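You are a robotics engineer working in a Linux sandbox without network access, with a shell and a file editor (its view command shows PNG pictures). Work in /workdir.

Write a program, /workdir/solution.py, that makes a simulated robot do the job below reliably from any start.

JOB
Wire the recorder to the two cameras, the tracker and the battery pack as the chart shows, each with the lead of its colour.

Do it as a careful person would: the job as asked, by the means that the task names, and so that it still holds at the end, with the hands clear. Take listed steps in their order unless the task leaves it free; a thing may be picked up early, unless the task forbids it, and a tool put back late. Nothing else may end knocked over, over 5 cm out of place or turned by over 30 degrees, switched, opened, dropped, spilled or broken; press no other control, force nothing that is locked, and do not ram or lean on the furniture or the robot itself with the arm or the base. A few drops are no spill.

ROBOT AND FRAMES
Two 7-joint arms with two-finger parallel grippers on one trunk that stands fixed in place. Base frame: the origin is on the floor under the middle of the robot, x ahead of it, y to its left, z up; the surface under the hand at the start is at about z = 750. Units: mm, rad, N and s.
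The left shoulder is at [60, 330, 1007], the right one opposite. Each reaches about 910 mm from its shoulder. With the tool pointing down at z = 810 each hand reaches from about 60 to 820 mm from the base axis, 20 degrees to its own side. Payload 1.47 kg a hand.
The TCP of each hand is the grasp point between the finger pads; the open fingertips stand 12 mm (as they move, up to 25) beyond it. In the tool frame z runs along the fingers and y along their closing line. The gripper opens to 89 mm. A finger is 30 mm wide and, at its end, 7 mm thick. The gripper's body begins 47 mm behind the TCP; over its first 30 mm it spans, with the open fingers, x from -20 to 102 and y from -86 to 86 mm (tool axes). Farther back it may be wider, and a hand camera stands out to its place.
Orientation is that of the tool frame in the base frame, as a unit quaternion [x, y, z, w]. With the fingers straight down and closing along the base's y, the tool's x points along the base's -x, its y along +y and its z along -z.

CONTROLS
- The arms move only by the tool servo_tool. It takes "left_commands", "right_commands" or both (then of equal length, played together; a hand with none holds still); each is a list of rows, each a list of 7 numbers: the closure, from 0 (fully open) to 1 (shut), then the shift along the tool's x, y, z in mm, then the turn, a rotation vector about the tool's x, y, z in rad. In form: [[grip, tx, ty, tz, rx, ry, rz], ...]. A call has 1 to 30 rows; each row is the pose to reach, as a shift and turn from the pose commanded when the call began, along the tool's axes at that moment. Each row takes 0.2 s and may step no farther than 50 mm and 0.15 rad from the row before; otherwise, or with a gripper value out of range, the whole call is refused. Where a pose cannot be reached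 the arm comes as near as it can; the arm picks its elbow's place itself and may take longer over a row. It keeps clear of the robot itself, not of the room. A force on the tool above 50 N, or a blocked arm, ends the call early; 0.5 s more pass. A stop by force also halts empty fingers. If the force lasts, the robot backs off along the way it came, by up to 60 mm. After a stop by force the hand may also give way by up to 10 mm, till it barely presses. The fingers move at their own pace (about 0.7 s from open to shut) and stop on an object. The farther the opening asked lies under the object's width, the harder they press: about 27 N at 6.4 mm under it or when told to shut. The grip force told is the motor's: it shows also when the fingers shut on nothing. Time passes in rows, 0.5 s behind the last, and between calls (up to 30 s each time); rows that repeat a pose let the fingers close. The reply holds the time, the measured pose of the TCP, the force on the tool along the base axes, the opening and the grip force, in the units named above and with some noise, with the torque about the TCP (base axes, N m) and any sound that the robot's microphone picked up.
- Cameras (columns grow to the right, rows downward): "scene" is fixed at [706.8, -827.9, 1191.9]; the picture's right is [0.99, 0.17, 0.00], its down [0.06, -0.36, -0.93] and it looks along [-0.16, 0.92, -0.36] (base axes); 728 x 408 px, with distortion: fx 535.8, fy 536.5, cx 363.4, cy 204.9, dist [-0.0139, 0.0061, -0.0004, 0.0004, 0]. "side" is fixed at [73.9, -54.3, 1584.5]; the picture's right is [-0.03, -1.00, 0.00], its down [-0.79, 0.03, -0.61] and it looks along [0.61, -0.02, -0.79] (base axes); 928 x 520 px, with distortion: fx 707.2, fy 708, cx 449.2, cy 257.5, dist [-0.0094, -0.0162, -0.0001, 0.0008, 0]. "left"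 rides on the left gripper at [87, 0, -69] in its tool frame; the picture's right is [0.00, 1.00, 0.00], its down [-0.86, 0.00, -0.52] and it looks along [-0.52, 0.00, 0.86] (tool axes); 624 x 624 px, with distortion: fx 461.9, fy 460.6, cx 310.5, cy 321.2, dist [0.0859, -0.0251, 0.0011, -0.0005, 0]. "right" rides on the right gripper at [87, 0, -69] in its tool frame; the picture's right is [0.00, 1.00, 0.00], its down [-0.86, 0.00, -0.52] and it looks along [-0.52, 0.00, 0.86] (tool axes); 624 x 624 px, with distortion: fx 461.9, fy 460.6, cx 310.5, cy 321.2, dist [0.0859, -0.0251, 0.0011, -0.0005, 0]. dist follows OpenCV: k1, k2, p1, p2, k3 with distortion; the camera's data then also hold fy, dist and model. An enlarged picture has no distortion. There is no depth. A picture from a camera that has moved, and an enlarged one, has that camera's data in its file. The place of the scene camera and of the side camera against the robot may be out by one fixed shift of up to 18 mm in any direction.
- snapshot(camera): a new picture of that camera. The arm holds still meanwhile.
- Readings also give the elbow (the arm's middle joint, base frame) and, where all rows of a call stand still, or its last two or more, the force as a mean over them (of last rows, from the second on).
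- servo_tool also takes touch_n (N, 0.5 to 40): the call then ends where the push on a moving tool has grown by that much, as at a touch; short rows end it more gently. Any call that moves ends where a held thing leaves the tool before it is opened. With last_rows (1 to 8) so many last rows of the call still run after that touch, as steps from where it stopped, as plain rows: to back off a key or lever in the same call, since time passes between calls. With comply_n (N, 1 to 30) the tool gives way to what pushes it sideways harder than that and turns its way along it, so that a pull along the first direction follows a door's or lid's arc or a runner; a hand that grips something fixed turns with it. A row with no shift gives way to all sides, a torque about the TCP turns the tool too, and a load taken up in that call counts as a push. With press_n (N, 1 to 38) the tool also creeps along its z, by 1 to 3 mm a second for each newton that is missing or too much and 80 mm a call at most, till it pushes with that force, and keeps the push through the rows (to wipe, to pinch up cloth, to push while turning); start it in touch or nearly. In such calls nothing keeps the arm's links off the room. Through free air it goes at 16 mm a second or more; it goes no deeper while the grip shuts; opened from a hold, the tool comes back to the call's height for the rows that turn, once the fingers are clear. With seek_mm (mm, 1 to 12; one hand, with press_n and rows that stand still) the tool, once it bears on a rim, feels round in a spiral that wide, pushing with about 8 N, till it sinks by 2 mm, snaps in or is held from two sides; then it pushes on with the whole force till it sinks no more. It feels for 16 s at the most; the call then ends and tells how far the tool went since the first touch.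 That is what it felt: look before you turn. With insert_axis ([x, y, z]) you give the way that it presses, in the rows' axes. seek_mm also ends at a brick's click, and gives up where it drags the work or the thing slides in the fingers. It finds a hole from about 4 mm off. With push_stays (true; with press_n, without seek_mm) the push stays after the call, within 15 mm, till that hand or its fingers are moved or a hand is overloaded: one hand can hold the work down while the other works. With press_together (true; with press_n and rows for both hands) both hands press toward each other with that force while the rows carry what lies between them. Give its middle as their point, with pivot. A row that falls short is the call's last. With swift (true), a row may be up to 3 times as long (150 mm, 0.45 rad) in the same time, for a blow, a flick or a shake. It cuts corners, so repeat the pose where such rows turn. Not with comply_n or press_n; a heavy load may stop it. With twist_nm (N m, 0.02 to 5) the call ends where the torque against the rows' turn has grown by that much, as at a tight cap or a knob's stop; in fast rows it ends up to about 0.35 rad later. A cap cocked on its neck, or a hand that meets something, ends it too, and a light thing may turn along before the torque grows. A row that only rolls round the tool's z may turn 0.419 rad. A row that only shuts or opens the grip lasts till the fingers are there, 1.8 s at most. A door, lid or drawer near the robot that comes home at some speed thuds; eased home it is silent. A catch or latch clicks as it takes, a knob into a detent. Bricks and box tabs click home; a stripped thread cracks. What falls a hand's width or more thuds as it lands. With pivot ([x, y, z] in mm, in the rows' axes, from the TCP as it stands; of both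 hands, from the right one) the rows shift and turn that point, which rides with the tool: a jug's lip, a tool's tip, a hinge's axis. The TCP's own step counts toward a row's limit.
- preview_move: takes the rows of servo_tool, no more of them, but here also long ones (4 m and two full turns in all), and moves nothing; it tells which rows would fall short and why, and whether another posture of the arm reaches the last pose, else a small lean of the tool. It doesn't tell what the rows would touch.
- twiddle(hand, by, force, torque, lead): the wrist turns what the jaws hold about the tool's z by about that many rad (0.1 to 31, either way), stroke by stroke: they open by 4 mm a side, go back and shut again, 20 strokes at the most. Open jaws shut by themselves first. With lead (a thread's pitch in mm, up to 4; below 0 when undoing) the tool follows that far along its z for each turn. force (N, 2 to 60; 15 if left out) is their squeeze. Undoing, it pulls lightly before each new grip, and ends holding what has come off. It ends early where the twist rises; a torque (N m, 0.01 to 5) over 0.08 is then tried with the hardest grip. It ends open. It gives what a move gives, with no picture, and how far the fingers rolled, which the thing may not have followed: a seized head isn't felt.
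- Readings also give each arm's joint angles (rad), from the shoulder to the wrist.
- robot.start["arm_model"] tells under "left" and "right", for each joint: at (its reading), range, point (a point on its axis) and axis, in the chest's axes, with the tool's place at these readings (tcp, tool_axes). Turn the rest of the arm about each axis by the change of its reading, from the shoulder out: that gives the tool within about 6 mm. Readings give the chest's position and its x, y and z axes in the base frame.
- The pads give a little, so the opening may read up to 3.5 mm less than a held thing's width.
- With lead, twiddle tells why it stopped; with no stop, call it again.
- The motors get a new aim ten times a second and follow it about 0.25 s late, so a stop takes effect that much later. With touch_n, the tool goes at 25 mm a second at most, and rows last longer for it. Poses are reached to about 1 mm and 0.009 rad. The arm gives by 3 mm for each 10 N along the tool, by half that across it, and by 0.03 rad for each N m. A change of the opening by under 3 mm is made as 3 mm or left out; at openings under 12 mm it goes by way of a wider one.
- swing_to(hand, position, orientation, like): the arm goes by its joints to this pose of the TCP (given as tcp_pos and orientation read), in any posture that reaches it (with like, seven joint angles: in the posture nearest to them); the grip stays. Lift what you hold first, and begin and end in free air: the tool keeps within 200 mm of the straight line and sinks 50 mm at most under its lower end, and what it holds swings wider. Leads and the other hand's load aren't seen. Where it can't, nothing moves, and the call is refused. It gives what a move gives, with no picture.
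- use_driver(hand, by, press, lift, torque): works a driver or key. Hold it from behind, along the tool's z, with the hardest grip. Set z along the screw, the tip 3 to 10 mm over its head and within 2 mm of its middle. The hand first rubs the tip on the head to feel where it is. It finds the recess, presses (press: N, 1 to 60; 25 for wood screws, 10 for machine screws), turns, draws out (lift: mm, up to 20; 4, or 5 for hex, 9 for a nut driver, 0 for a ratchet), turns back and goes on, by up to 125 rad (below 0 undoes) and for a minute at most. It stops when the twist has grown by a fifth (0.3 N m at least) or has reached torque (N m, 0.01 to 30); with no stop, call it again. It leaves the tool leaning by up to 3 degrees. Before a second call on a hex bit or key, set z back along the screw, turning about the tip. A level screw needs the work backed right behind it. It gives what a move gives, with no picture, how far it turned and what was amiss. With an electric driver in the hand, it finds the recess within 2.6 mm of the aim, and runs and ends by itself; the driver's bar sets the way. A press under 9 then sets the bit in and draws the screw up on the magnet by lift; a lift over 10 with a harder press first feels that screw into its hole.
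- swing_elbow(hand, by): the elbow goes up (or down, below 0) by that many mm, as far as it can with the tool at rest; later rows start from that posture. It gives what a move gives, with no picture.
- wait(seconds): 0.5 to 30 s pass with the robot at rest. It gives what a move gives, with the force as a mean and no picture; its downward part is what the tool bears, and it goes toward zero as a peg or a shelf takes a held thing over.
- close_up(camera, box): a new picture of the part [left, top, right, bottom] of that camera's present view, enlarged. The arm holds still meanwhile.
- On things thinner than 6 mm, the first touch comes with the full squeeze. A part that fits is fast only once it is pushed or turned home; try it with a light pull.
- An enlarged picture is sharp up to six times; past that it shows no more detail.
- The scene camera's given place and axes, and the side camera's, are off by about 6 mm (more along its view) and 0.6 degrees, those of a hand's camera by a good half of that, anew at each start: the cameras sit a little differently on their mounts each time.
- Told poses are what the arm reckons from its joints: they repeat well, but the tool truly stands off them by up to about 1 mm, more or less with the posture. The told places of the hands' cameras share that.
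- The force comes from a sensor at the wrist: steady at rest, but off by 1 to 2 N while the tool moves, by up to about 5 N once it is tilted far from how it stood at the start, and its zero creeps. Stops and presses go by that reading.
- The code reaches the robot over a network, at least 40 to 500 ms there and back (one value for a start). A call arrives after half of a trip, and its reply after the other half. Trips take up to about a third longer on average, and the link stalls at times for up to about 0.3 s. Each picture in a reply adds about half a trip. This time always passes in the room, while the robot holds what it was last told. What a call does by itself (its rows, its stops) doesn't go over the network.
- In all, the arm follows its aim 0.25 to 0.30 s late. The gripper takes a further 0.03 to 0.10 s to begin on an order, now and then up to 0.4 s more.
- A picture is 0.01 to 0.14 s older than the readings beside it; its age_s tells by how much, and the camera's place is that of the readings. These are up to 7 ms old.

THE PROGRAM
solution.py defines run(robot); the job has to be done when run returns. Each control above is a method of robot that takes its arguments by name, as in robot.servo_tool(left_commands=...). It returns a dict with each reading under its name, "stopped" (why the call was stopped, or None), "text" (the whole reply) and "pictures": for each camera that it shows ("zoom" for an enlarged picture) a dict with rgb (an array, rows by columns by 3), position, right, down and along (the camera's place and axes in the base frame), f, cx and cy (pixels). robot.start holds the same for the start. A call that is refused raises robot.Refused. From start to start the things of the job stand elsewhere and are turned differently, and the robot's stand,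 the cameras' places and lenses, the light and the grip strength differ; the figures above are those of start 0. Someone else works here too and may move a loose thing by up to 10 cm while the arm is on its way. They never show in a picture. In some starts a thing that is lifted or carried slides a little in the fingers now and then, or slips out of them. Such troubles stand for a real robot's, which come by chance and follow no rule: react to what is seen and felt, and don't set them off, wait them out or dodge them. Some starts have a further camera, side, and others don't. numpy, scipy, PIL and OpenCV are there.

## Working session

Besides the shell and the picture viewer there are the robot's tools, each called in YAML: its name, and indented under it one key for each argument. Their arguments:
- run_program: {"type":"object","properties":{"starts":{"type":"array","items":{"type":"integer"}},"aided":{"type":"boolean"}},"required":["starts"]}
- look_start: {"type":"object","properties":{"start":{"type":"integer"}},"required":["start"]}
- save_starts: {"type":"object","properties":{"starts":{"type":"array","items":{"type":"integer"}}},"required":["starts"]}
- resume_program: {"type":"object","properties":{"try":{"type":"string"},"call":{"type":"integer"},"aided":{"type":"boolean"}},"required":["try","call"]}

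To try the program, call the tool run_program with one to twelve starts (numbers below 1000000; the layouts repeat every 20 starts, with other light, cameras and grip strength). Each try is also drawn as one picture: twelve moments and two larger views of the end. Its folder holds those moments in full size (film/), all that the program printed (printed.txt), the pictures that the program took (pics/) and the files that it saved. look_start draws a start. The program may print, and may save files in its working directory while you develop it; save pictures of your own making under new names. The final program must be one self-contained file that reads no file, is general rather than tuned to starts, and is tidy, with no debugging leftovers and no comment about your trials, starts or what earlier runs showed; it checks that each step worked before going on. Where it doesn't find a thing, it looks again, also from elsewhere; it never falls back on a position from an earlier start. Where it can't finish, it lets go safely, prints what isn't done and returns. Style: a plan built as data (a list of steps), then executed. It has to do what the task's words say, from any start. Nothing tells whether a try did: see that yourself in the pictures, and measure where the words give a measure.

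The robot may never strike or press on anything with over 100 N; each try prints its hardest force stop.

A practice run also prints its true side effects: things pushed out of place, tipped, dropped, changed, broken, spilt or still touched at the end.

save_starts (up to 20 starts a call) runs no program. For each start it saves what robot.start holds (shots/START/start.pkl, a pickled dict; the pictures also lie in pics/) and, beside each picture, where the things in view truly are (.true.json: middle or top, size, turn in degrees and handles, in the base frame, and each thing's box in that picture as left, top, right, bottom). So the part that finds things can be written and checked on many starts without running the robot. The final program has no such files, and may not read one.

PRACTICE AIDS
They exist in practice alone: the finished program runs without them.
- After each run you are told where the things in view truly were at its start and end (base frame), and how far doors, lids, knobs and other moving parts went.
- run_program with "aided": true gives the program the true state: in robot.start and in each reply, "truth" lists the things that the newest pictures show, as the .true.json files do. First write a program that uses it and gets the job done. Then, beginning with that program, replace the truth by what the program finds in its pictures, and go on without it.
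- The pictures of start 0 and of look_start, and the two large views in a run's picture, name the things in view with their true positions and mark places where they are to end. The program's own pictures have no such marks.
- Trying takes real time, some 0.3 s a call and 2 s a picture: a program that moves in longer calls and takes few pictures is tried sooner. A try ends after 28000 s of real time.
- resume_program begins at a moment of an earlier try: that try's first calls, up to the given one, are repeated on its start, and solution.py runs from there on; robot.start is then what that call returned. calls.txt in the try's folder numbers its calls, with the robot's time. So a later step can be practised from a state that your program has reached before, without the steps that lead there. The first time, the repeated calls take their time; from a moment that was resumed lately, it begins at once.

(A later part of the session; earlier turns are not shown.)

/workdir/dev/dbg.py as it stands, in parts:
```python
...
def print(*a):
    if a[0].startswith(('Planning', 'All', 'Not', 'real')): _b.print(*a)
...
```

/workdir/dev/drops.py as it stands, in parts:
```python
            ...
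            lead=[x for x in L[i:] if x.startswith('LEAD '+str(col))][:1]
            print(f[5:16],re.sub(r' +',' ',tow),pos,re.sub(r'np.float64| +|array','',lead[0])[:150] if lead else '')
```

```bash
cd /workdir; cat src/10_base.py src/70_plugs.py
```

```text
"""Wire the recorder to the cameras, the tracker and the battery pack as the chart shows.

The rail is found and the hand cameras are calibrated on its sockets, the chart is read, and then
each lead is lifted over the rail with both hands and its plugs are pushed home one after the other.

Rail coordinates: u runs along the rail from the tracker's socket, v from the devices' front faces
backwards, z up from the table. Lengths are in mm and angles in degrees.
"""
import contextlib
import functools
import itertools
from collections import namedtuple

import cv2
import numpy as np
from scipy import ndimage, sparse
from scipy.optimize import least_squares
from scipy.sparse.csgraph import dijkstra
from scipy.spatial.transform import Rotation

Kind = namedtuple("Kind", "name width height nose hole")
NET = Kind("network", 16, 14, 13, (12.8, 9.0))
USB_A = Kind("USB-A", 17, 11, 9, (13.0, 5.5))
USB_C = Kind("USB-C", 14, 10, 6, (9.3, 3.6))
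BARREL = Kind("barrel", 13, 13, 10, (6.4, 6.4))
BODY, BOOT, CABLE_RADIUS = 28, 10, 2.0

Socket = namedtuple("Socket", "name u kind shade")
SOCKETS = [
    Socket("tracker", 0, NET, 1.0),
    Socket("camera B", 85, USB_C, 0.45),
    Socket("recorder NET", 165, NET, 0.2),
    Socket("recorder CAM A", 205, USB_A, 0.2),
    Socket("recorder CAM B", 245, USB_A, 0.2),
    Socket("recorder POWER", 285, BARREL, 0.2),
    Socket("camera A", 365, USB_C, 0.45),
    Socket("battery", 450, BARREL, 0.15),
]
SOCKET_Z = 35
DEVICE_SPANS = [(-23.5, 23.5), (61.5, 108.5), (141, 309), (341.5, 388.5), (426.5, 473.5)]
DEVICE_DEPTH, DEVICE_TOP = 50, 63.5
TABLE_Z = 750
HANDS = ("left", "right")
UP = np.array([0.0, 0.0, 1.0])


class Trouble(Exception):
    """A step did not work out."""


# ---------------------------------------------------------------- geometry

def unit(vector):
    return vector / np.linalg.norm(vector)


def toward(heading):
    return np.array([np.cos(np.radians(heading)), np.sin(np.radians(heading)), 0.0])


def heading_of(vector):
    return np.degrees(np.arctan2(vector[1], vector[0]))


def nearest_turn(angle, reference):
    """The angle, give or take whole turns, that lies nearest to the reference."""
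    return angle + 360 * np.round((reference - angle) / 360)


def turn_between(first, second):
    return abs(nearest_turn(first, second) - second)


def axes_of(angles):
    """Axes (ahead, left, up) for a heading, a pitch (nose up) and a roll."""
    heading, pitch, roll = angles
    return Rotation.from_euler("ZYX", [heading, -pitch, roll], degrees=True).as_matrix()


def angles_of(axes):
    return Rotation.from_matrix(axes).as_euler("ZYX", degrees=True) * [1, -1, 1]


class Frame:
    """A place with axes, given in the frame that holds it."""

    def __init__(self, origin, axes):
        self.origin, self.axes = np.array(origin, float), np.array(axes, float)

    def out(self, points):
        return np.asarray(points, float) @ self.axes.T + self.origin

    def into(self, points):
        return (np.asarray(points, float) - self.origin) @ self.axes

    def __mul__(self, inner):
        return Frame(self.out(inner.origin), self.axes @ inner.axes)

    def inverse(self):
        return Frame(-self.origin @ self.axes, self.axes.T)

    def nudged(self, change):
        """This frame after a shift (mm) and a turn (degrees) along and about its own axes."""
        return self * Frame(change[:3], Rotation.from_rotvec(change[3:], degrees=True).as_matrix())


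def pose(position, heading=0.0, pitch=0.0, roll=0.0):
    return Frame(position, axes_of((heading, pitch, roll)))


def grid(first, second, z, step):
    """Points of a level plane; rows run along the second axis, columns along the first."""
    a, b = np.meshgrid(np.arange(*first, step), np.arange(*second, step))
    return np.stack([a, b, np.full(a.shape, float(z))], -1)


class View:
    """A picture with its camera model."""

    def __init__(self, picture, hand, wide_open=True, darkest=38):
        self.hand, self.rgb, self.wide_open, self.darkest = hand, picture["rgb"], wide_open, darkest
        left, _, right = np.linalg.svd(np.array([picture[k] for k in ("right", "down", "along")]).T)
        self.told = Frame(picture["position"], left @ right)
        self.frame, self.colours = self.told, None
        self.focal = np.array([picture["f"], picture.get("fy", picture["f"])])
        self.centre = np.array([picture["cx"], picture["cy"]])
        self.dist = np.zeros(5) if picture.get("dist") is None else np.array(picture["dist"], float)

    def project(self, points, frame=None):
        local = (frame or self.frame).into(points)
        depth = np.maximum(local[..., 2], 1e-3)
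        x, y = np.clip(local[..., 0] / depth, -1.2, 1.2), np.clip(local[..., 1] / depth, -1.2, 1.2)
        k1, k2, p1, p2, k3 = self.dist
        r2 = x * x + y * y
        gain = 1 + r2 * (k1 + r2 * (k2 + r2 * k3))
        bent = np.stack([x * gain + 2 * p1 * x * y + p2 * (r2 + 2 * x * x),
                         y * gain + p1 * (r2 + 2 * y * y) + 2 * p2 * x * y], -1)
        return bent * self.focal + self.centre

    def sample(self, points, image=None):
        """The picture, or a map of it, at a grid of points, and which of them lie within it."""
        pixels = self.project(points).astype(np.float32)
        inside = ((pixels > 0) & (pixels < np.array(self.rgb.shape[1::-1]) - 1)).all(-1)
        colours = cv2.remap(self.rgb if image is None else image, pixels[..., 0], pixels[..., 1], cv2.INTER_LINEAR)
        return colours.astype(np.float32), inside

    def scale_at(self, point):
        """Pixels to the millimetre."""
        return self.focal[0] / np.linalg.norm(point - self.frame.origin)

    def at_height(self, point, z):
        """The point at that height on the same line of sight."""
        camera = self.frame.origin
        return camera + (point - camera) * (z - camera[2]) / (point[2] - camera[2])

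    def past_fingers(self, points):
        """Which points are not hidden by the hand's own fingers."""
        local = self.frame.into(points)
        x, y = abs(local[..., 0] / local[..., 2]), local[..., 1] / local[..., 2]
        return (y < 0.14) | ((x < 0.31) & self.wide_open)


# ---------------------------------------------------------------- handling single plugs

SEARCH = [(0, 0), (0, -1.5), (0, 1.5), (1.5, 0), (-1.5, 0), (0, -3), (0, 3),
          (1.5, -1.5), (-1.5, -1.5), (1.5, 1.5), (-1.5, 1.5)]
FEED, GIVE, SAG = 2.5, 0.2, 0.8
FACE_PUSH, HARDEST_PUSH = 12, 21
TIPPING, BACK_OFF = 50, 25


class Fingers:
    """Takes plugs up, puts them down and pushes them home. Held plugs are kept in the hand's frame."""

    def __init__(self, arms, bench):
        self.arms, self.bench = arms, bench
        self.offsets = {hand: [SAG * UP] for hand in HANDS}

    def close_on(self, hand, grasp):
        """Lower the fingers along their own line into a grasp and shut them, unless something is in the way."""
        arms = self.arms
        LOG('GRASP', grasp.place.origin, angles_of(grasp.place.axes), grasp.opening, grasp.cost)  #dev
        arms.jaws(hand, grasp.opening)
        arms.move({hand: grasp.place * pose(75 * UP)})
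        for height, step in ((5, 5), (5, 3), (0, 2)):
            goal = grasp.place * pose(height * UP)
            if np.linalg.norm(arms.place(hand).origin - goal.origin) > 2:
                arms.try_move({hand: goal}, step=step, touch_n=5)
        lacking = grasp.place.origin - arms.place(hand).origin
        if np.linalg.norm(lacking) > 4.5:
            return False
        if np.linalg.norm(lacking) > 1:
            arms.shift(hand, lacking)
        arms.jaws(hand, 0)
        return True

    def let_go(self, hand, margin=9):
        arms = self.arms
        arms.jaws(hand, arms.width(hand) + margin)
        arms.shift(hand, BACK_OFF * arms.place(hand).axes[:, 2])
        arms.shift(hand, 50 * UP)

    def pick(self, hand, plug, grasp, backwards):
        """Grip a plug and lift it, if the fingers close to its width."""
        arms = self.arms
        if not self.close_on(hand, grasp):
            self.let_go(hand, 0)
            return False
        kind, width = plug.kind, arms.width(hand)
        lying = arms.place(hand).inverse() * plug.frame
        frame = pose(lying.origin * [1, 0, 1], 180 * backwards, *angles_of(lying.axes)[1:])
        plug = Plug(plug.colour, kind, frame, abs(width - kind.height) < abs(width - kind.width))
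        if abs(width - plug.across) > 1.4:
            self.let_go(hand)
            return False
        arms.held[hand] = plug
        arms.move({hand: arms.place(hand) * pose(75 * UP)}, step=20)
        return True

    def sits_well(self, hand):
        """Whether a picture shows the lifted plug where it should be."""
        plug = self.arms.held[hand]
        seen = fit_outline(self.arms.look_in_hand(hand, plug.middle), plug, [6, 1, 0, 0, 0, 1], held=True)
        along = plug.frame.into(seen.frame.origin)[0]
        LOG('GRIP', hand, plug.kind.name, self.arms.width(hand), plug.frame.origin, round(along, 1), round(seen.misfit, 2), angles_of(plug.frame.axes))  #dev
        return abs(along) < 4 and seen.misfit < 0.38

    def take(self, hand, plug, backwards):
        """Find a plug from close by and lift it; one that is on its side or sits badly is set down and taken anew."""
        for attempt in range(5):
            plug, grasp = self.bench.look_at_plug(hand, plug, backwards)
            if grasp is None:
                raise Trouble(f"there is no room to grip the {plug.colour} plug")
            if self.pick(hand, plug, grasp, backwards):
                on_side = self.arms.held[hand].on_side
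                if not on_side and (self.sits_well(hand) or attempt > 1):
                    return
                if on_side and attempt > 1:
                    raise Trouble(f"the {plug.colour} plug stays on its side")
                tipping = -TIPPING if angles_of(plug.frame.axes)[2] < -10 else TIPPING
                plug = self.put_down(hand, plug.frame.origin, plug.heading, tipping * (-1) ** attempt)
            elif attempt and grasp.cost >= CROWDED:
                break
        raise Trouble(f"the {plug.colour} plug could not be gripped")

    def put_down(self, hand, spot, heading, tipping=TIPPING):
        """Set the held plug down near a spot, tipped over if it is on its side; gives it as it should then lie."""
        arms, plug = self.arms, self.arms.held[hand]
        level = pose(plug.frame.origin, plug.heading)
        ways = toward(90 if spot[1] > 0 else -90), toward(arms.inward(hand, spot))
        distances = sorted(itertools.product(range(-40, 140, 20), range(0, 100, 20)), key=np.linalg.norm)
        upright = [(roll, distance) for distance in distances for roll in ((0, -10) if plug.kind is BARREL else (0,))]
        for roll, distance in itertools.product((tipping, -tipping), distances) if plug.on_side else upright:
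            lying = pose(spot + np.dot(distance, ways), heading)
            place = lying * pose((0, 0, 0), 0, 0, roll) * level.inverse()
            place.origin[2] += HOVER - place.out(hand_shape(plug.across + 9))[:, 2].min()
            room = min(self.bench.room_for(place * pose(back * UP), plug.across + 9) for back in (0, BACK_OFF))
            if arms.spare_reach(hand, place) > 0 and room > LEAST_ROOM:
                break
        else:
            raise Trouble(f"there is no room to put the {plug.colour} plug down")
        LOG('PUT', hand, roll, distance, place.origin)  #dev
        arms.move({hand: pose(70 * UP) * place}, step=25)
        arms.move({hand: pose(20 * UP) * place}, step=15)
        arms.try_move({hand: place}, step=4, touch_n=4)
        self.let_go(hand)
        return Plug(plug.colour, plug.kind, lying)

    def follow_slide(self, hand):
        """Where a picture shows that the held plug has slid or tilted, note it; tell whether the picture is plain."""
        plug = self.arms.held[hand]
        seen = fit_outline(self.arms.look_in_hand(hand, plug.middle), plug, [3, 1, 1, 8, 8, 1], held=True)
        lean = angles_of(seen.frame.axes)[1:]
        change = np.r_[seen.tip - plug.tip, lean - angles_of(plug.frame.axes)[1:]]
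        LOG('SLIDE', hand, change, round(seen.misfit, 2), 'taken' * bool((abs(change) > [3, 9, 1.5, 3.5, 3]).any()))  #dev
        if (abs(change) > [3, 9, 1.5, 3.5, 3]).any():
            self.arms.held[hand] = plug.at(pose(seen.frame.origin * [1, 0, 1], plug.heading, *lean))
        return seen.misfit < 0.4

    def place_at(self, hand, socket, gap):
        """The hand's place that has the held plug's nose so far before the socket; a round one may roll."""
        plug = self.arms.held[hand]
        for roll in (0, -6, -12, -18, -24) if socket.kind is BARREL else (0,):
            turned = pose((socket.u, 0, SOCKET_Z), 90, 0, roll) * plug.frame.inverse()
            if self.arms.spare_reach(hand, turned) > 5:
                break
        return pose((0, -plug.kind.nose - gap, 0)) * turned

    def push_in(self, hand, aim):
        """Feed the held plug along the line of the aim, giving way to the side, and tell whether it is fast.

        A light pull tries it. A plug that is fast is then eased of all load; any other is drawn back till free."""
        arms, tip = self.arms, self.arms.held[hand].tip
        zero, at = arms.force(hand), arms.place(hand).out(tip)
        force, met = np.zeros(3), None
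        for _ in range(30):
            if met is None:
                last_free, sent = at, np.zeros(3)
            by = (0.6 * (aim - at) if met is None else GIVE * force) * [1, 0, 1] + [0, FEED, 0]
            arms.shift(hand, by)
            sent, at, force = sent + by, arms.place(hand).out(tip), arms.force(hand) - zero
            LOG('PUSH', at, force)  #dev
            snapped = "snap" in arms.reading["text"]
            if met is None and -force[1] > 2.5:
                met = at[1]
            if snapped or met is not None and -force[1] > (FACE_PUSH if at[1] < met + 1 else HARDEST_PUSH):
                break
        arms.shift(hand, at - last_free - sent - [0, 4, 0])
        snapped = snapped or "snap" in arms.reading["text"]
        fast = snapped and at[1] - arms.place(hand).out(tip)[1] < 1.8
        LOG('END', snapped, fast, arms.place(hand).out(tip), arms.force(hand) - zero)  #dev
        if not fast:
            arms.shift(hand, (0, last_free[1] - at[1] - 8, 0), step=6)
        for _ in range(5):
            force = arms.force(hand) - zero
            if fast and np.linalg.norm(force) > 2:
                arms.shift(hand, force * [GIVE, 3 * GIVE, GIVE])
            elif not fast and force[1] > 4:
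                arms.shift(hand, (0, -5, 0), step=3)
        return fast

    def find_socket(self, hand, socket, fussy):
        """Bring the held plug before its socket; try it at the offset that others went in at, and round about.

        A plug that was gripped aslant may have been rolled square by the pads, so each roll is tried."""
        arms = self.arms
        arms.move({hand: pose((0, 0, 35)) * self.place_at(hand, socket, 24)}, step=25)
        if not self.follow_slide(hand) and fussy:
            return False
        plug = arms.held[hand]
        home = self.place_at(hand, socket, -plug.kind.nose)
        if abs(angles_of(home.axes)[1]) > 22 or self.bench.room_for(home, plug.across) < 0.5:
            return False
        middle = np.array([socket.u, 0, SOCKET_Z])
        aim = middle + np.mean(self.offsets[hand], axis=0)
        heading, pitch, roll = angles_of(plug.frame.axes)
        rolls = np.linspace(roll, 0, 1 + int(abs(roll) / 3.5) * (socket.kind is not BARREL))
        for (du, dz), roll in itertools.islice(itertools.product(SEARCH, rolls), len(SEARCH)):
            arms.held[hand] = plug.at(pose(plug.frame.origin, heading, pitch, roll))
            if not arms.try_move({hand: self.place_at(hand, socket, 14)}, step=12):
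                arms.move({hand: self.place_at(hand, socket, 14)}, step=12)
            if self.push_in(hand, aim + [du, 0, dz]):
                self.offsets[hand].append(arms.place(hand).out(plug.tip) - middle)
                return True
        return False

    def put_before(self, hand, socket):
        return self.put_down(hand, np.array([socket.u, -socket.kind.nose - 45, 0]), 90)

    def plug_in(self, hand, socket):
        """Push the held plug home; if it has shifted too much for that, set it down and grip it anew."""
        for attempt in range(3):
            if attempt:
                backwards = abs(self.arms.held[hand].heading) > 90
                self.take(hand, self.put_before(hand, socket), backwards)
            if self.find_socket(hand, socket, fussy=not attempt):
                self.bench.seated.add(socket)
                self.let_go(hand)
                self.arms.park(hand)
                return
        raise Trouble(f"the plug did not go into the {socket.name} socket")
```

```bash
cd /workdir; grep -nE "PUSH|END|SLIDE|GRIP|PUT" runs/039_start93/log.txt | awk -F: '$1>600' | cut -c1-150 | awk '/END|SLIDE|GRIP|PUT/{print prev; print; next}{prev=$0}' | head -90
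```

```text
602:GRIP left USB-C 14.0 [ 19.81   0.   -20.77] -0.2 0.27 [-0.   -0.09  0.07]

605:SLIDE left [-0.28  0.14 -0.57 -2.58 -1.02] 0.14 
630:PUSH [85.22  6.44 36.06] [  0.73 -11.45  -0.6 ]
632:END True True [85.09  6.39 35.82] [0.49 3.61 0.4 ]
630:PUSH [85.22  6.44 36.06] [  0.73 -11.45  -0.6 ]
642:PUT right 0 (0, 0) [245.   -74.07  25.7 ]
630:PUSH [85.22  6.44 36.06] [  0.73 -11.45  -0.6 ]
663:GRIP right USB-A 16.8 [-20.4   -0.   -20.57] -0.4 0.17 [180.     0.19  -0.45]
630:PUSH [85.22  6.44 36.06] [  0.73 -11.45  -0.6 ]
666:SLIDE right [-1.23  0.09 -0.78 -4.32 -0.47] 0.11 taken
691:PUSH [245.4    9.53  35.84] [ 0.23 -9.26  0.1 ]
693:END True True [245.32   9.47  35.96] [ 2.17  7.85 -5.  ]
691:PUSH [245.4    9.53  35.84] [ 0.23 -9.26  0.1 ]
741:GRIP left network 16.1 [ 19.8    0.   -18.41] 0.5 0.15 [ 0.   -0.21  0.15]
691:PUSH [245.4    9.53  35.84] [ 0.23 -9.26  0.1 ]
763:GRIP right network 16.1 [-19.74   0.   -19.3 ] 0.7 0.12 [180.    -0.18   0.32]
691:PUSH [245.4    9.53  35.84] [ 0.23 -9.26  0.1 ]
772:PUT left 0 (0, 0) [ -0.  -77.8  25.7]
691:PUSH [245.4    9.53  35.84] [ 0.23 -9.26  0.1 ]
796:GRIP left network 16.1 [ 20.18   0.   -18.49] -0.1 0.17 [ 0.   -0.43  0.2 ]
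691:PUSH [245.4    9.53  35.84] [ 0.23 -9.26  0.1 ]
799:SLIDE left [ 0.81  0.15 -0.9  -0.19 -0.98] 0.12 
828:PUSH [ 0.22 12.9  36.18] [  1.51 -12.09   0.4 ]
830:END True True [ 0.37 12.96 36.  ] [-0.43  4.24  1.8 ]
828:PUSH [ 0.22 12.9  36.18] [  1.51 -12.09   0.4 ]
841:PUT right 0 (0, 0) [165.   -77.74  25.7 ]
828:PUSH [ 0.22 12.9  36.18] [  1.51 -12.09   0.4 ]
861:GRIP right network 16.1 [-19.9    0.   -19.24] 0.6 0.14 [180.  -0.   0.]
828:PUSH [ 0.22 12.9  36.18] [  1.51 -12.09   0.4 ]
864:SLIDE right [-1.64 -0.03 -0.9  -3.38 -0.07] 0.13 
891:PUSH [165.29   7.37  36.18] [ -1.08 -21.36   5.8 ]
893:END False False [165.35   6.41  36.37] [1.27 2.83 0.3 ]
911:PUSH [165.73   0.12  34.37] [ -0.89 -13.37   6.3 ]
913:END False False [164.91  -2.87  33.7 ] [0.07 0.07 0.1 ]
941:PUSH [165.35   7.6   35.78] [ -1.22 -21.36   4.3 ]
943:END False False [165.29   6.27  36.04] [  1.75   8.28 -11.2 ]
961:PUSH [167.57  -1.24  34.23] [ -0.89 -13.51   4.4 ]
963:END False False [166.98  -4.53  33.76] [0.  0.  0.3]
983:PUSH [164.87   0.67  35.83] [  0.17 -13.86   5.4 ]
985:END False False [163.3   -3.05  36.06] [-0.07  0.21 -0.1 ]
1003:PUSH [165.27  -1.24  31.01] [ -0.75 -13.37   3.7 ]
1005:END False False [164.65  -4.5   31.3 ] [-0.35  0.35  0.1 ]
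1033:PUSH [165.63   6.3   36.83] [ -1.07 -24.19   5.7 ]
1035:END False False [165.54   6.15  37.06] [ 0.91  5.73 -5.7 ]
1053:PUSH [166.62  -1.03  33.21] [ -0.68 -13.01   3.7 ]
1055:END False False [166.26  -4.46  32.84] [ 0.   -0.28 -0.3 ]
1073:PUSH [163.96  -1.27  33.09] [ -0.74 -14.5    5.7 ]
1075:END False False [163.59  -4.57  32.7 ] [-0.28 -0.14  0.1 ]
1101:PUSH [165.51   5.51  37.44] [ -1.65 -21.22   5.7 ]
1103:END False False [165.49   5.38  37.53] [ 0.41  7.21 -3.3 ]
1131:PUSH [165.21   5.33  37.28] [ -0.72 -23.41   5.3 ]
1133:END False False [165.09   5.35  37.49] [ 1.47  7.   -3.8 ]
1131:PUSH [165.21   5.33  37.28] [ -0.72 -23.41   5.3 ]
1135:PUT right 0 (0, 0) [165.  -77.9  25.7]
1131:PUSH [165.21   5.33  37.28] [ -0.72 -23.41   5.3 ]
1155:GRIP right network 16.1 [-19.9    0.   -18.04] 0.9 0.15 [180.  -0.   0.]
1131:PUSH [165.21   5.33  37.28] [ -0.72 -23.41   5.3 ]
1158:SLIDE right [-1.79 -0.05 -0.84 -3.08 -0.85] 0.12 
1185:PUSH [165.53   7.3   36.55] [ -1.44 -21.     6.3 ]
1187:END False False [165.23   5.21  36.55] [-0.57  2.4   0.8 ]
1217:PUSH [165.3    8.16  35.9 ] [ -1.08 -22.35   5.  ]
1219:END False False [165.15   8.33  35.74] [ 0.83  7.92 -4.4 ]
1249:PUSH [165.36  12.07  35.89] [ -0.81 -16.41   2.2 ]
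1251:END True True [165.37  12.03  35.99] [-0.08  4.17 -3.9 ]
```

```bash
cd /workdir; cat src/80_job.py
```

```text
# ---------------------------------------------------------------- whole leads, and the plan

Step = namedtuple("Step", "text action args", defaults=[()])
Way = namedtuple("Way", "on_side awkward cost hand plug")
TOW_HEIGHT, TOW_SPAN = 210, 310
HANGING_HEIGHT, OVERHANG = 440, 70
DRAG_LIFT = 15
MOST_PLANS = 25
MOST_PLANS = 8  #dev


class Job:
    def __init__(self, robot):
        self.arms = Arms(robot)
        self.bench = Bench(self.arms)
        self.fingers = Fingers(self.arms, self.bench)
        self.setbacks = dict.fromkeys(COLOURS, 0)
        self.colour, self.far_plug, self.pinched, self.missed = None, None, [], []

    # ---- making a lead ready

    def lies_well(self, colour):
        """Whether a lead lies stretched out behind the rail, each plug at the end that its socket is at."""
        plugs = self.bench.leads[colour].plugs
        return [plug.kind for plug in plugs] == self.bench.kinds(colour) \
            and plugs[1].middle[0] - plugs[0].middle[0] > 200 and plugs[0].middle[0] < 200 \
            and all(plug.middle[1] > DEVICE_DEPTH and turn_between(plug.heading, heading) < 75 and not plug.on_side
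                    for plug, heading in zip(plugs, (180, 0)))

    def ways_to_take(self, colour):
        """The ways to take one of a lead's loose plugs; best is the left plug of a lead that lies well."""
        bench, chooser = self.bench, self.bench.chooser()
        empty, plugs, ways = bench.empty_sockets(colour), bench.leads[colour].plugs, []
        for plug, socket, hand in itertools.product(plugs, empty, HANDS):
            own_end = socket is bench.wiring[colour][HANDS.index(hand)]
            if plug.kind is socket.kind and (own_end or hand == "right" and len(empty) == 1):
                grasp = chooser.for_plug(hand, plug, hand == "right")
                awkward = not (hand == "left" and plug is plugs[0] and self.lies_well(colour))
                if grasp:
                    cost = grasp.cost + 15 * repeats(plug.middle, self.missed)
                    ways.append(Way(plug.on_side, awkward, cost, hand, plug))
        return sorted(ways, key=lambda way: way[:3])

    def clutter(self, colour):
        return cv2.GaussianBlur(self.bench.table.besides(colour), (0, 0), 14)

    def drag_way(self, colour, end, hand, grasp):
        """The shift, if a pinch has room for any, that takes a lead's end to the best place.

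        Another end that can't be seen may hang over the table's edge, so the lead is then drawn along."""
        bench, clutter, pinch = self.bench, self.clutter(colour), grasp.place.origin
        low, high = ((20, 125), (330, 170)) if end[1] > 0 else ((40, -100), (400, -75))
        one_unseen = 0 < len(bench.leads[colour].plugs) < len(bench.empty_sockets(colour))
        along = one_unseen * unit(end - bench.table.lead(colour).mean(0))

        def free(way):
            lifted = [pose(part * way + DRAG_LIFT * UP) * grasp.place for part in (0.1, 0.25, 0.5, 1)]
            return not -20 < (pinch + way)[1] < DEVICE_DEPTH + 25 and self.arms.spare_reach(hand, lifted[-1]) > 0 \
                and all(bench.room_for(place, grasp.opening) > 1 for place in lifted + [pose(way) * grasp.place])

        def cost(way):
            goal = (end + way)[:2]
            return 600 * clutter[bench.table.cell(goal)] + np.linalg.norm(np.clip(goal, low, high) - goal) \
                + 0.05 * np.linalg.norm(way) + 100 * (np.linalg.norm(way) < 35) - 0.8 * way @ along

        ways = (length * toward(heading) for heading in range(0, 360, 30) for length in (28, 40, 55, 70, 90))
        return min(filter(free, ways), key=cost, default=None)

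    def drag(self, hand, grasp, way):
        """Pinch a lead, a second time and lower if the fingers shut above it, and shift it."""
        arms, place = self.arms, grasp.place
        self.pinched.append(place.origin)
        arms.move({hand: arms.drawn_in(hand, place * pose(110 * UP))})
        shut = self.fingers.close_on(hand, grasp)
        if shut and arms.width(hand) < 0.3:
            place = pose((FINGER_END + HOVER - place.origin[2]) * UP) * place
            shut = self.fingers.close_on(hand, grasp._replace(place=place, opening=12))
        if shut and arms.width(hand) > 0.3:
            for by in (DRAG_LIFT * UP, way + DRAG_LIFT * UP, way + 2 * UP):
                arms.try_move({hand: pose(by) * place}, step=10, touch_n=8)
        self.fingers.let_go(hand, 10)
        arms.park(hand)

    def drag_clear(self, colour):
        """Pinch a lead near a plug that can't be gripped, or near an end that can't be seen, and draw it clear."""
        bench, chooser = self.bench, self.bench.chooser()
        lead, plugs = bench.table.lead(colour), bench.leads[colour].plugs
        if not len(lead):
            return False
        home = [(s.u, 0, 0) for s in bench.wiring[colour] if s in bench.seated] + [(225, 0, 0)]
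        end = plugs[0].middle if plugs else lead[np.linalg.norm(lead - home[0], axis=1).argmax()]
        pinches = [(grasp.cost + 5 * (hand == "right"), hand, grasp) for hand in HANDS
                   for grasp in chooser.for_dragging(hand, colour, plugs, end, self.pinched)]
        for _, hand, grasp in sorted(pinches, key=lambda pinch: pinch[0]):
            way = self.drag_way(colour, end, hand, grasp)
            if way is not None:
                LOG('DRAG', hand, end, way, grasp.place.origin, grasp.opening)  #dev
                self.drag(hand, grasp, way)
                return True
        return False

    def make_ready(self, colour):
        """See to it that there is room to take a loose plug of a lead, if possible in the best way."""
        self.colour = colour
        for attempt in range(5):
            ways = self.ways_to_take(colour)
            if ways and (attempt > 2 or ways[0].cost < CROWDED and not (ways[0].awkward and self.lies_well(colour))):
                return
            if not self.drag_clear(colour):
                break
            self.bench.survey()
        if not self.ways_to_take(colour):
            raise Trouble(f"the {colour} lead could not be laid clear")

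    # ---- taking a lead to its sockets

    def take_first(self, colour):
        """Take a lead's first plug. Only a lead that lies well, with nothing on it, can be towed from where it is."""
        way, lead = self.ways_to_take(colour)[0], self.bench.leads[colour]
        try:
            self.fingers.take(way.hand, way.plug, way.hand == "right")
        except Trouble:
            self.missed.append(way.plug.middle)
            raise
        self.far_plug = None if way.awkward or lead.covers else lead.plugs[1]

    def clear_lane(self, colour):
        """How far behind the rail's front the other leads are least in the way."""
        clutter = self.clutter(colour)
        return min(range(115, 175, 5), key=lambda v: 0.0003 * v + sum(
            clutter[self.bench.table.cell(np.array([u, v]))] for u in (-10, 20, 50, 270, 300, 330)))

    def hanging_place(self, hand, spot):
        """The hand's place that has a lead hang over a spot, with the lower plug's broad side square to the rail."""
        arms, plug = self.arms, self.arms.held[hand]
        options = []
        for turn in range(-100, 110, 10):
            position = spot + OVERHANG * toward(180 + turn + plug.heading)
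            place = arms.leaning(hand, position) * pose((0, 0, 0), turn)
            ahead, left, up = (place * plug.frame).axes.T
            broad = up if plug.on_side else left
            skew = abs(broad - (ahead + UP) * broad[2] / (1 + ahead[2]))[0]
            if turn_between(180 + turn, arms.easy_heading(hand, position)) < 125:
                options.append((skew + 0.002 * abs(turn), turn, place))
        LOG('HANG', hand, min(options)[:2], min(options)[2].origin, angles_of(min(options)[2].axes))  #dev
        return min(options)[2]

    def let_hang(self, hand, colour):
        """Lift a lead till it hangs free, and bring its other plug down flat behind the rail; gives that plug."""
        arms, lane = self.arms, self.clear_lane(colour)
        u, outward, kind = (320, 0, 1) if hand == "left" else (20, 180, 0)
        arms.rise(hand, 130)
        over_table = np.clip(arms.place(hand).origin[:2], (90, -70), (400, 200))
        arms.move({hand: arms.leaning(hand, (*over_table, HANGING_HEIGHT))}, step=20)
        hanging = self.hanging_place(hand, np.array([u, lane, HANGING_HEIGHT]))
        for place in (hanging, pose(-60 * toward(outward) - 90 * UP) * hanging):
            arms.move({hand: place}, step=15, turn=5)
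        return Plug(colour, self.bench.kinds(colour)[kind], pose((u, lane, 0), outward) * pose((-15, 0, 0)))

    def tow_goal(self, colour, far, holder, taker):
        """A clear spot in the free hand's reach that the far plug can be drawn to, and the way there.

        The towing hand keeps off the table's edge if it can, so that a plug that slips stays on the table."""
        arms, clutter = self.arms, self.clutter(colour)
        options = []
        for veer, length in itertools.product(range(-30, 40, 5), range(20, 320, 10)):
            heading = 180 + veer if holder == "left" else -veer
            spot = far * [1, 1, 0] + length * toward(heading)
            hand = spot + TOW_SPAN * toward(heading) + TOW_HEIGHT * UP
            short = max(0, 10 - arms.spare_reach(taker, pose(spot + 30 * UP))) \
                + max(0, -arms.spare_reach(holder, pose(hand)))
            options.append((600 * clutter[self.bench.table.cell(spot)] + short + 2 * max(0, 120 - spot[1])
                            + 0.005 * max(0, 10 - hand[0]) ** 2 + 0.15 * max(0, 40 - hand[1]) + max(0, hand[1] - 290)
                            + 0.02 * length + 0.1 * abs(veer), heading, length))
        _, heading, length = min(options)
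        return far + length * toward(heading), heading

    def take_second(self, colour):
        """With the hand that holds the lead, draw its far plug to a clear spot; there the other hand takes it."""
        arms, self.colour = self.arms, colour
        holder, taker = HANDS if "left" in arms.held else HANDS[::-1]
        plug = self.far_plug
        for attempt in range(5):
            if plug is None or attempt == 3:
                plug = self.let_hang(holder, colour)
            spot, heading = self.tow_goal(colour, plug.middle, holder, taker)
            LOG('TOW', plug.middle, spot, heading)  #dev
            for point in (plug.middle, spot):
                position = (point + TOW_SPAN * toward(heading)) * [1, 1, 0] + TOW_HEIGHT * UP
                place = pose(position, heading + 180 * (holder == "right"))
                arms.move({holder: arms.drawn_in(holder, place)}, step=20)
            drawn = plug.at(pose(spot, heading + 180) * pose((BODY / 2, 0, 0)))
            plug, grasp = self.bench.look_at_plug(taker, drawn, taker == "right")
            if grasp and grasp.cost < CROWDED:
                break
            arms.park(taker)
        self.fingers.take(taker, plug, taker == "right")

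    def carry(self, colour):
        """Lift the lead over the rail and bend it so that both noses point at the sockets."""
        arms, socket = self.arms, self.bench.wiring[colour][0]
        left, right = (arms.place(hand).origin for hand in HANDS)
        heading = heading_of(left - right)
        high = (right + 30 * toward(arms.inward("right", right))) * [1, 1, 0] + 220 * UP
        u = min(socket.u, 100)
        for goals in [(pose(high + 310 * toward(heading), heading), pose(high, heading)),
                      (pose((u - 35, -70, 220), 180), pose((u + 275, -70, 220), 180)),
                      (pose((u, -70, 160), 90), pose((u + 240, -70, 160), 270)),
                      (pose((0, 0, 55)) * self.fingers.place_at("left", socket, 28),
                       pose((socket.u + 240, -60, 120), 270))]:
            arms.move(dict(zip(HANDS, goals)), step=25, turn=6)

    def plug_in_last(self, colour):
        """Plug in the held end of a lead whose other end is home."""
        arms = self.arms
        (hand,), (socket,) = arms.held, self.bench.empty_sockets(colour)
        arms.rise(hand, 130)
        arms.move({hand: pose((0, 0, 75)) * self.fingers.place_at(hand, socket, 28)}, step=25)
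        self.fingers.plug_in(hand, socket)

    # ---- after trouble

    def lay_down(self, colour):
        """Lay what the hands hold where it can be taken again: before its socket, or stretched behind the rail."""
        arms, empty = self.arms, self.bench.empty_sockets(colour)
        hands = list(arms.held)
        for hand in hands:
            arms.rise(hand, 110 if len(empty) == 1 else 200)
        if len(empty) == 1:
            self.fingers.put_before(hands[0], empty[0])
        else:
            if len(hands) == 1:
                self.let_hang(hands[0], colour)
            lane = self.clear_lane(colour)
            ends = {"left": (np.array([-10, lane, 0]), 180), "right": (np.array([320, lane, 0]), 0)}
            for z in (200, 110):
                arms.move({hand: arms.leaning(hand, ends[hand][0] + z * UP) for hand in hands}, step=25)
            for hand in hands:
                self.fingers.put_down(hand, *ends[hand])
        for hand in hands:
            arms.park(hand)

    def clear_hands(self, going_on):
        """Park the empty hands. One end of a loose lead may stay in hand to go on from; the rest is laid down."""
        arms, colour = self.arms, self.colour
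        arms.rest()
        for hand in HANDS:
            if not arms.holds(hand):
                if arms.closure[hand] == 1:
                    self.fingers.let_go(hand)
                arms.park(hand)
        if arms.held:
            other_end_loose = len(arms.held) < len(self.bench.empty_sockets(colour))
            flat = not any(plug.on_side for plug in arms.held.values())
            if not (going_on and other_end_loose and flat and self.setbacks[colour] % 3):
                self.lay_down(colour)

    def let_go_gently(self):
        """As a last resort: lower what is held until something is touched, open the hands and lift them."""
        arms = self.arms
        for hand in list(arms.held):
            with contextlib.suppress(Trouble, arms.robot.Refused):
                place = arms.place(hand)
                arms.try_move({hand: pose((FINGER_END + 3 - place.origin[2]) * UP) * place}, step=10, touch_n=4)
        for hand in HANDS:
            with contextlib.suppress(Trouble, arms.robot.Refused):
                self.fingers.let_go(hand, 10)
                arms.park(hand)

    def recover(self, going_on):
        self.far_plug = None
        if self.colour:
            self.setbacks[self.colour] += 1
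        if self.bench.rail_found:
            try:
                self.clear_hands(going_on)
            except (Trouble, self.arms.robot.Refused):
                LOG('RECOVERY FAILED', _sys.exc_info()[1])  #dev
                self.let_go_gently()

    # ---- the plans

    def hindrance(self, colour, other):
        """What it costs to take a lead from under another; little if it lies on that one further to the left."""
        leads = self.bench.leads
        if other not in leads[colour].covers:
            return 0
        return 40 if leads[other].covers.get(colour, np.inf) < leads[colour].covers[other] else 140

    def order(self):
        """The unfinished leads: first those that lie on top, have room around their plug and are near the rail."""
        bench, efforts, order = self.bench, {}, []
        for colour, lead in bench.leads.items():
            easy = [way for way in self.ways_to_take(colour) if not way.awkward]
            efforts[colour] = 25 * self.setbacks[colour] - 30 * (len(bench.empty_sockets(colour)) == 1) \
                + (easy[0].cost + 0.15 * lead.plugs[1].middle[1] if easy else 55)
        LOG('EFFORT', efforts)  #dev
        while efforts:
            order.append(min(efforts, key=lambda c: efforts[c] + sum(self.hindrance(c, other) for other in efforts)))
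            del efforts[order[-1]]
        return order

    def looking_plan(self):
        bench = self.bench
        return [Step("find the rail", bench.find_rail)] * (not bench.rail_found) \
            + [Step("read the chart", bench.read_chart)] * (not bench.wiring) \
            + [Step("look over the table", bench.survey)] * (not self.arms.held)

    def lead_plan(self, colour, in_hand):
        steps = [] if in_hand else [Step(f"lay the {colour} lead ready", self.make_ready, [colour]),
                                    Step("take one of its plugs", self.take_first, [colour])]
        if len(self.bench.empty_sockets(colour)) == 1:
            steps.append(Step("plug it into its socket", self.plug_in_last, [colour]))
        else:
            steps += [Step("take its other plug", self.take_second, [colour]),
                      Step("carry it over the rail", self.carry, [colour])]
            steps += [Step(f"plug it into the {socket.name} socket", self.fingers.plug_in, [hand, socket])
                      for hand, socket in zip(HANDS, self.bench.wiring[colour])]
        return steps + [Step("check the sockets and look over the table", self.bench.survey)]

    def wiring_plan(self):
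        in_hand = [plug.colour for plug in self.arms.held.values()]
        colours = in_hand + [colour for colour in self.order() if colour not in in_hand]
        return [step for colour in colours for step in self.lead_plan(colour, colour in in_hand)]


def execute(plan):
    for step in plan:
        print(step.text)
        LOG('STEP', step.text)  #dev
        step.action(*step.args)


def run(robot):
    job = Job(robot)
    for plans_left in reversed(range(MOST_PLANS)):
        try:
            execute(job.looking_plan())
            execute(job.wiring_plan())
            print("All four leads are plugged in.")
            return
        except (Trouble, robot.Refused) as trouble:
            print(f"Planning anew: {trouble}.")
            LOG('TROUBLE', trouble)  #dev
            job.recover(going_on=plans_left > 0)
    with contextlib.suppress(Trouble, robot.Refused):
        execute(job.looking_plan())
    print("Not done. Still empty:", ", ".join(socket.name for socket in SOCKETS if socket not in job.bench.seated))
```

```bash
cd /workdir; cat > dev/jam.py <<'E'
import re,glob,sys,numpy as np
rows=[]
def nums(s): return [float(x) for x in re.findall(r'-?\d+\.?\d*(?:e-?\d+)?',s)]
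for d in sorted(glob.glob('runs/03[2-9]_start*')):
    try: L=open(d+'/log.txt').read().splitlines()
    except: continue
    kind={};sl=None;push=[];n=0
    for l in L:
        if l.startswith('GRIP'):
            p=l.split(); kind[p[1]]=p[2]
        elif l.startswith('SLIDE'):
            p=l.split(); sl=(p[1],nums(l)[:5],'taken' in l); n=0; push=[]
        elif l.startswith('PUSH'): push.append(nums(l))
        elif l.startswith('END') and sl and push:
            P=np.array(push); i=P[:,4].argmin()
            if n==0: rows.append((d[5:],sl[0],kind.get(sl[0]),sl[1][3],sl[2],-P[i,4],P[i,5],P[i,1],P[-1,1],'True True' in l))
            n+=1; push=[]
print(len(rows))
for h in('left','right'):
  for k in('network','USB-A','USB-C','barrel'):
    R=[r for r in rows if r[1]==h and r[2]==k]
    if not R: continue
    ok=[r for r in R if r[9]]
    print(h,k,len(R),len(ok),'pitch',np.round(np.percentile([r[3] for r in R],[5,50,95]),1),'taken',sum(r[4] for r in R),'peak',np.round(np.percentile([r[5] for r in ok],[5,50,95,100]),1),'Fz',np.round(np.percentile([r[6] for r in ok],[5,50,95]),1))
    un=[r for r in ok if not r[4]]
    if len(un)>5: print('    corr pitch/peak',np.round(np.corrcoef([r[3] for r in un],[r[5] for r in un])[0,1],2),'pitch/Fz',np.round(np.corrcoef([r[3] for r in un],[r[6] for r in un])[0,1],2))
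for r in rows:
    if not r[9]: print(r)
E
python3 dev/jam.py | sed 's/np.float64//g'
```

```text
515
left network 63 60 pitch [-1.1 -0.1  3.3] taken 5 peak [12.5 14.9 16.7 19.2] Fz [-2.1 -0.4  0.5]
    corr pitch/peak 0.38 pitch/Fz -0.14
left USB-A 65 63 pitch [-1.7 -0.6  2.2] taken 3 peak [13.5 14.5 15.7 16. ] Fz [-1.4 -0.3  0.8]
    corr pitch/peak -0.04 pitch/Fz -0.31
left USB-C 63 61 pitch [-3.3 -2.3 -0.2] taken 2 peak [13.2 14.1 15.8 16.2] Fz [-1.9 -0.8  0.5]
    corr pitch/peak -0.07 pitch/Fz -0.07
left barrel 65 65 pitch [-1.8  0.4  3.3] taken 8 peak [13.5 14.6 15.4 15.6] Fz [-1.   0.   0.8]
    corr pitch/peak -0.05 pitch/Fz 0.06
right network 64 59 pitch [-5.2 -1.6  1.3] taken 10 peak [11.8 14.3 18.1 20.6] Fz [2.7 4.  5.4]
    corr pitch/peak 0.3 pitch/Fz 0.01
right USB-A 65 62 pitch [-4.7 -0.9  2.1] taken 10 peak [12.7 13.9 15.3 15.9] Fz [2.8 3.8 5.2]
    corr pitch/peak -0.0 pitch/Fz -0.18
right USB-C 64 47 pitch [-4.5 -2.2  1.4] taken 17 peak [13.7 14.9 16.  16.4] Fz [2.5 3.5 4.6]
    corr pitch/peak 0.1 pitch/Fz -0.27
right barrel 66 66 pitch [-3.4 -1.   1.9] taken 4 peak [12.5 14.  15.4 16.8] Fz [1.8 2.8 3.7]
    corr pitch/peak 0.09 pitch/Fz 0.01
('032_start210', 'right', 'USB-C', -2.68, False, (12.87), (5.0), (2.69), (2.69), False)
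('032_start212', 'right', 'network', -2.85, False, (21.35), (4.6), (9.82), (9.82), False)
('032_start213', 'right', 'USB-C', -2.09, False, (13.08), (4.7), (1.62), (1.62), False)
('032_start215', 'left', 'network', 3.17, False, (13.44), (-0.4), (0.36), (0.36), False)
('032_start215', 'right', 'network', 3.46, False, (22.55), (3.7), (8.73), (8.73), False)
('032_start215', 'left', 'USB-A', 1.63, False, (12.16), (-0.6), (2.65), (2.65), False)
('032_start216', 'right', 'USB-C', -1.95, False, (12.23), (3.2), (0.71), (0.71), False)
('032_start217', 'right', 'USB-C', -4.29, True, (13.65), (3.8), (3.03), (3.03), False)
('032_start218', 'right', 'USB-C', -3.57, True, (13.86), (4.1), (2.62), (2.62), False)
('032_start218', 'left', 'USB-C', -2.54, False, (12.45), (-3.2), (1.13), (1.13), False)
('033_start221', 'left', 'USB-C', -1.61, False, (13.0), (-0.9), (0.48), (0.48), False)
('033_start228', 'right', 'USB-C', -1.79, False, (12.16), (3.2), (-0.12), (-0.12), False)
('033_start229', 'right', 'USB-C', -1.81, False, (14.42), (4.2), (0.57), (0.57), False)
('034_start60', 'right', 'USB-C', -2.88, False, (13.64), (4.9), (1.66), (1.66), False)
('034_start60', 'right', 'USB-A', -12.1, True, (23.75), (6.0), (4.02), (4.02), False)
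('034_start65', 'right', 'USB-C', -2.7, False, (14.78), (4.2), (2.36), (2.36), False)
('035_start60', 'left', 'network', 0.36, False, (12.16), (0.8), (3.27), (3.27), False)
('035_start60', 'right', 'USB-C', -3.82, True, (15.13), (4.3), (2.45), (2.45), False)
('035_start63', 'left', 'USB-A', 1.21, False, (21.43), (-0.3), (7.31), (7.31), False)
('035_start68', 'right', 'USB-C', -1.3, False, (12.31), (4.4), (2.45), (2.45), False)
('035_start73', 'right', 'USB-A', -3.05, True, (21.0), (5.9), (5.18), (5.18), False)
('035_start73', 'right', 'USB-A', -3.91, True, (16.26), (4.8), (4.9), (4.9), False)
('036_start60', 'left', 'network', 0.2, False, (21.35), (0.3), (9.52), (9.52), False)
('036_start61', 'right', 'USB-C', -3.74, True, (13.92), (4.1), (2.93), (2.93), False)
('037_start261', 'right', 'USB-C', -4.07, True, (12.43), (4.6), (2.01), (2.01), False)
('037_start262', 'right', 'USB-C', 0.99, False, (25.79), (5.5), (1.21), (1.21), False)
('037_start265', 'right', 'USB-C', -2.6, False, (12.37), (4.5), (-0.43), (-0.43), False)
('037_start266', 'right', 'USB-C', 2.14, False, (15.56), (4.2), (-1.86), (-1.86), False)
('037_start267', 'right', 'USB-C', -3.13, False, (13.15), (3.2), (0.68), (0.68), False)
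('037_start269', 'right', 'network', -2.95, False, (21.28), (6.3), (8.47), (8.47), False)
('039_start93', 'right', 'network', -3.38, False, (21.36), (5.8), (7.37), (7.37), False)
('039_start93', 'right', 'network', -3.08, False, (21.0), (6.3), (7.3), (7.3), False)
```

```bash
cd /workdir; cat >> dev/jam.py <<'E'
print()
for r in sorted([r for r in rows if r[2]=='network' and abs(r[3])>1.9],key=lambda r:(r[1],r[3])): print(r[0],r[1],r[3],r[4],r[5],r[9])
E
python3 dev/jam.py | sed 's/np.float64//g' | awk '/^$/{f=1} f'
```

```text
035_start64 left -9.51 True 13.51 True
033_start224 left 2.45 False 16.05 True
032_start217 left 3.13 False 16.55 True
032_start215 left 3.17 False 13.44 False
037_start261 left 3.29 False 16.41 True
032_start219 left 4.08 True 14.22 True
037_start267 left 4.73 True 15.28 True
037_start268 left 4.99 True 19.16 True
035_start60 right -5.38 True 14.21 True
036_start69 right -5.35 True 12.94 True
032_start211 right -5.22 True 14.56 True
036_start61 right -5.18 True 14.0 True
034_start60 right -5.16 True 17.32 True
036_start60 right -5.13 True 14.7 True
039_start289 right -4.74 True 14.7 True
033_start221 right -4.15 True 11.17 True
037_start264 right -3.98 True 14.5 True
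032_start218 right -3.83 True 14.28 True
039_start93 right -3.38 False 21.36 False
039_start93 right -3.08 False 21.0 False
037_start269 right -2.95 False 21.28 False
035_start70 right -2.93 False 20.65 True
034_start63 right -2.89 False 14.92 True
032_start212 right -2.85 False 21.35 False
032_start214 right -2.8 False 17.96 True
033_start224 right -2.7 False 14.78 True
033_start228 right -2.52 False 13.58 True
037_start268 right -2.48 False 16.05 True
034_start92 right -2.46 False 11.31 True
032_start210 right -2.44 False 14.99 True
037_start263 right -2.22 False 14.99 True
033_start220 right -2.11 False 15.07 True
034_start85 right -2.04 False 11.53 True
033_start223 right -2.0 False 14.78 True
035_start66 right -1.96 False 12.94 True
036_start62 right -1.92 False 13.85 True
037_start267 right 2.15 False 18.45 True
034_start232 right 3.04 False 20.15 True
032_start215 right 3.46 False 22.55 False
```

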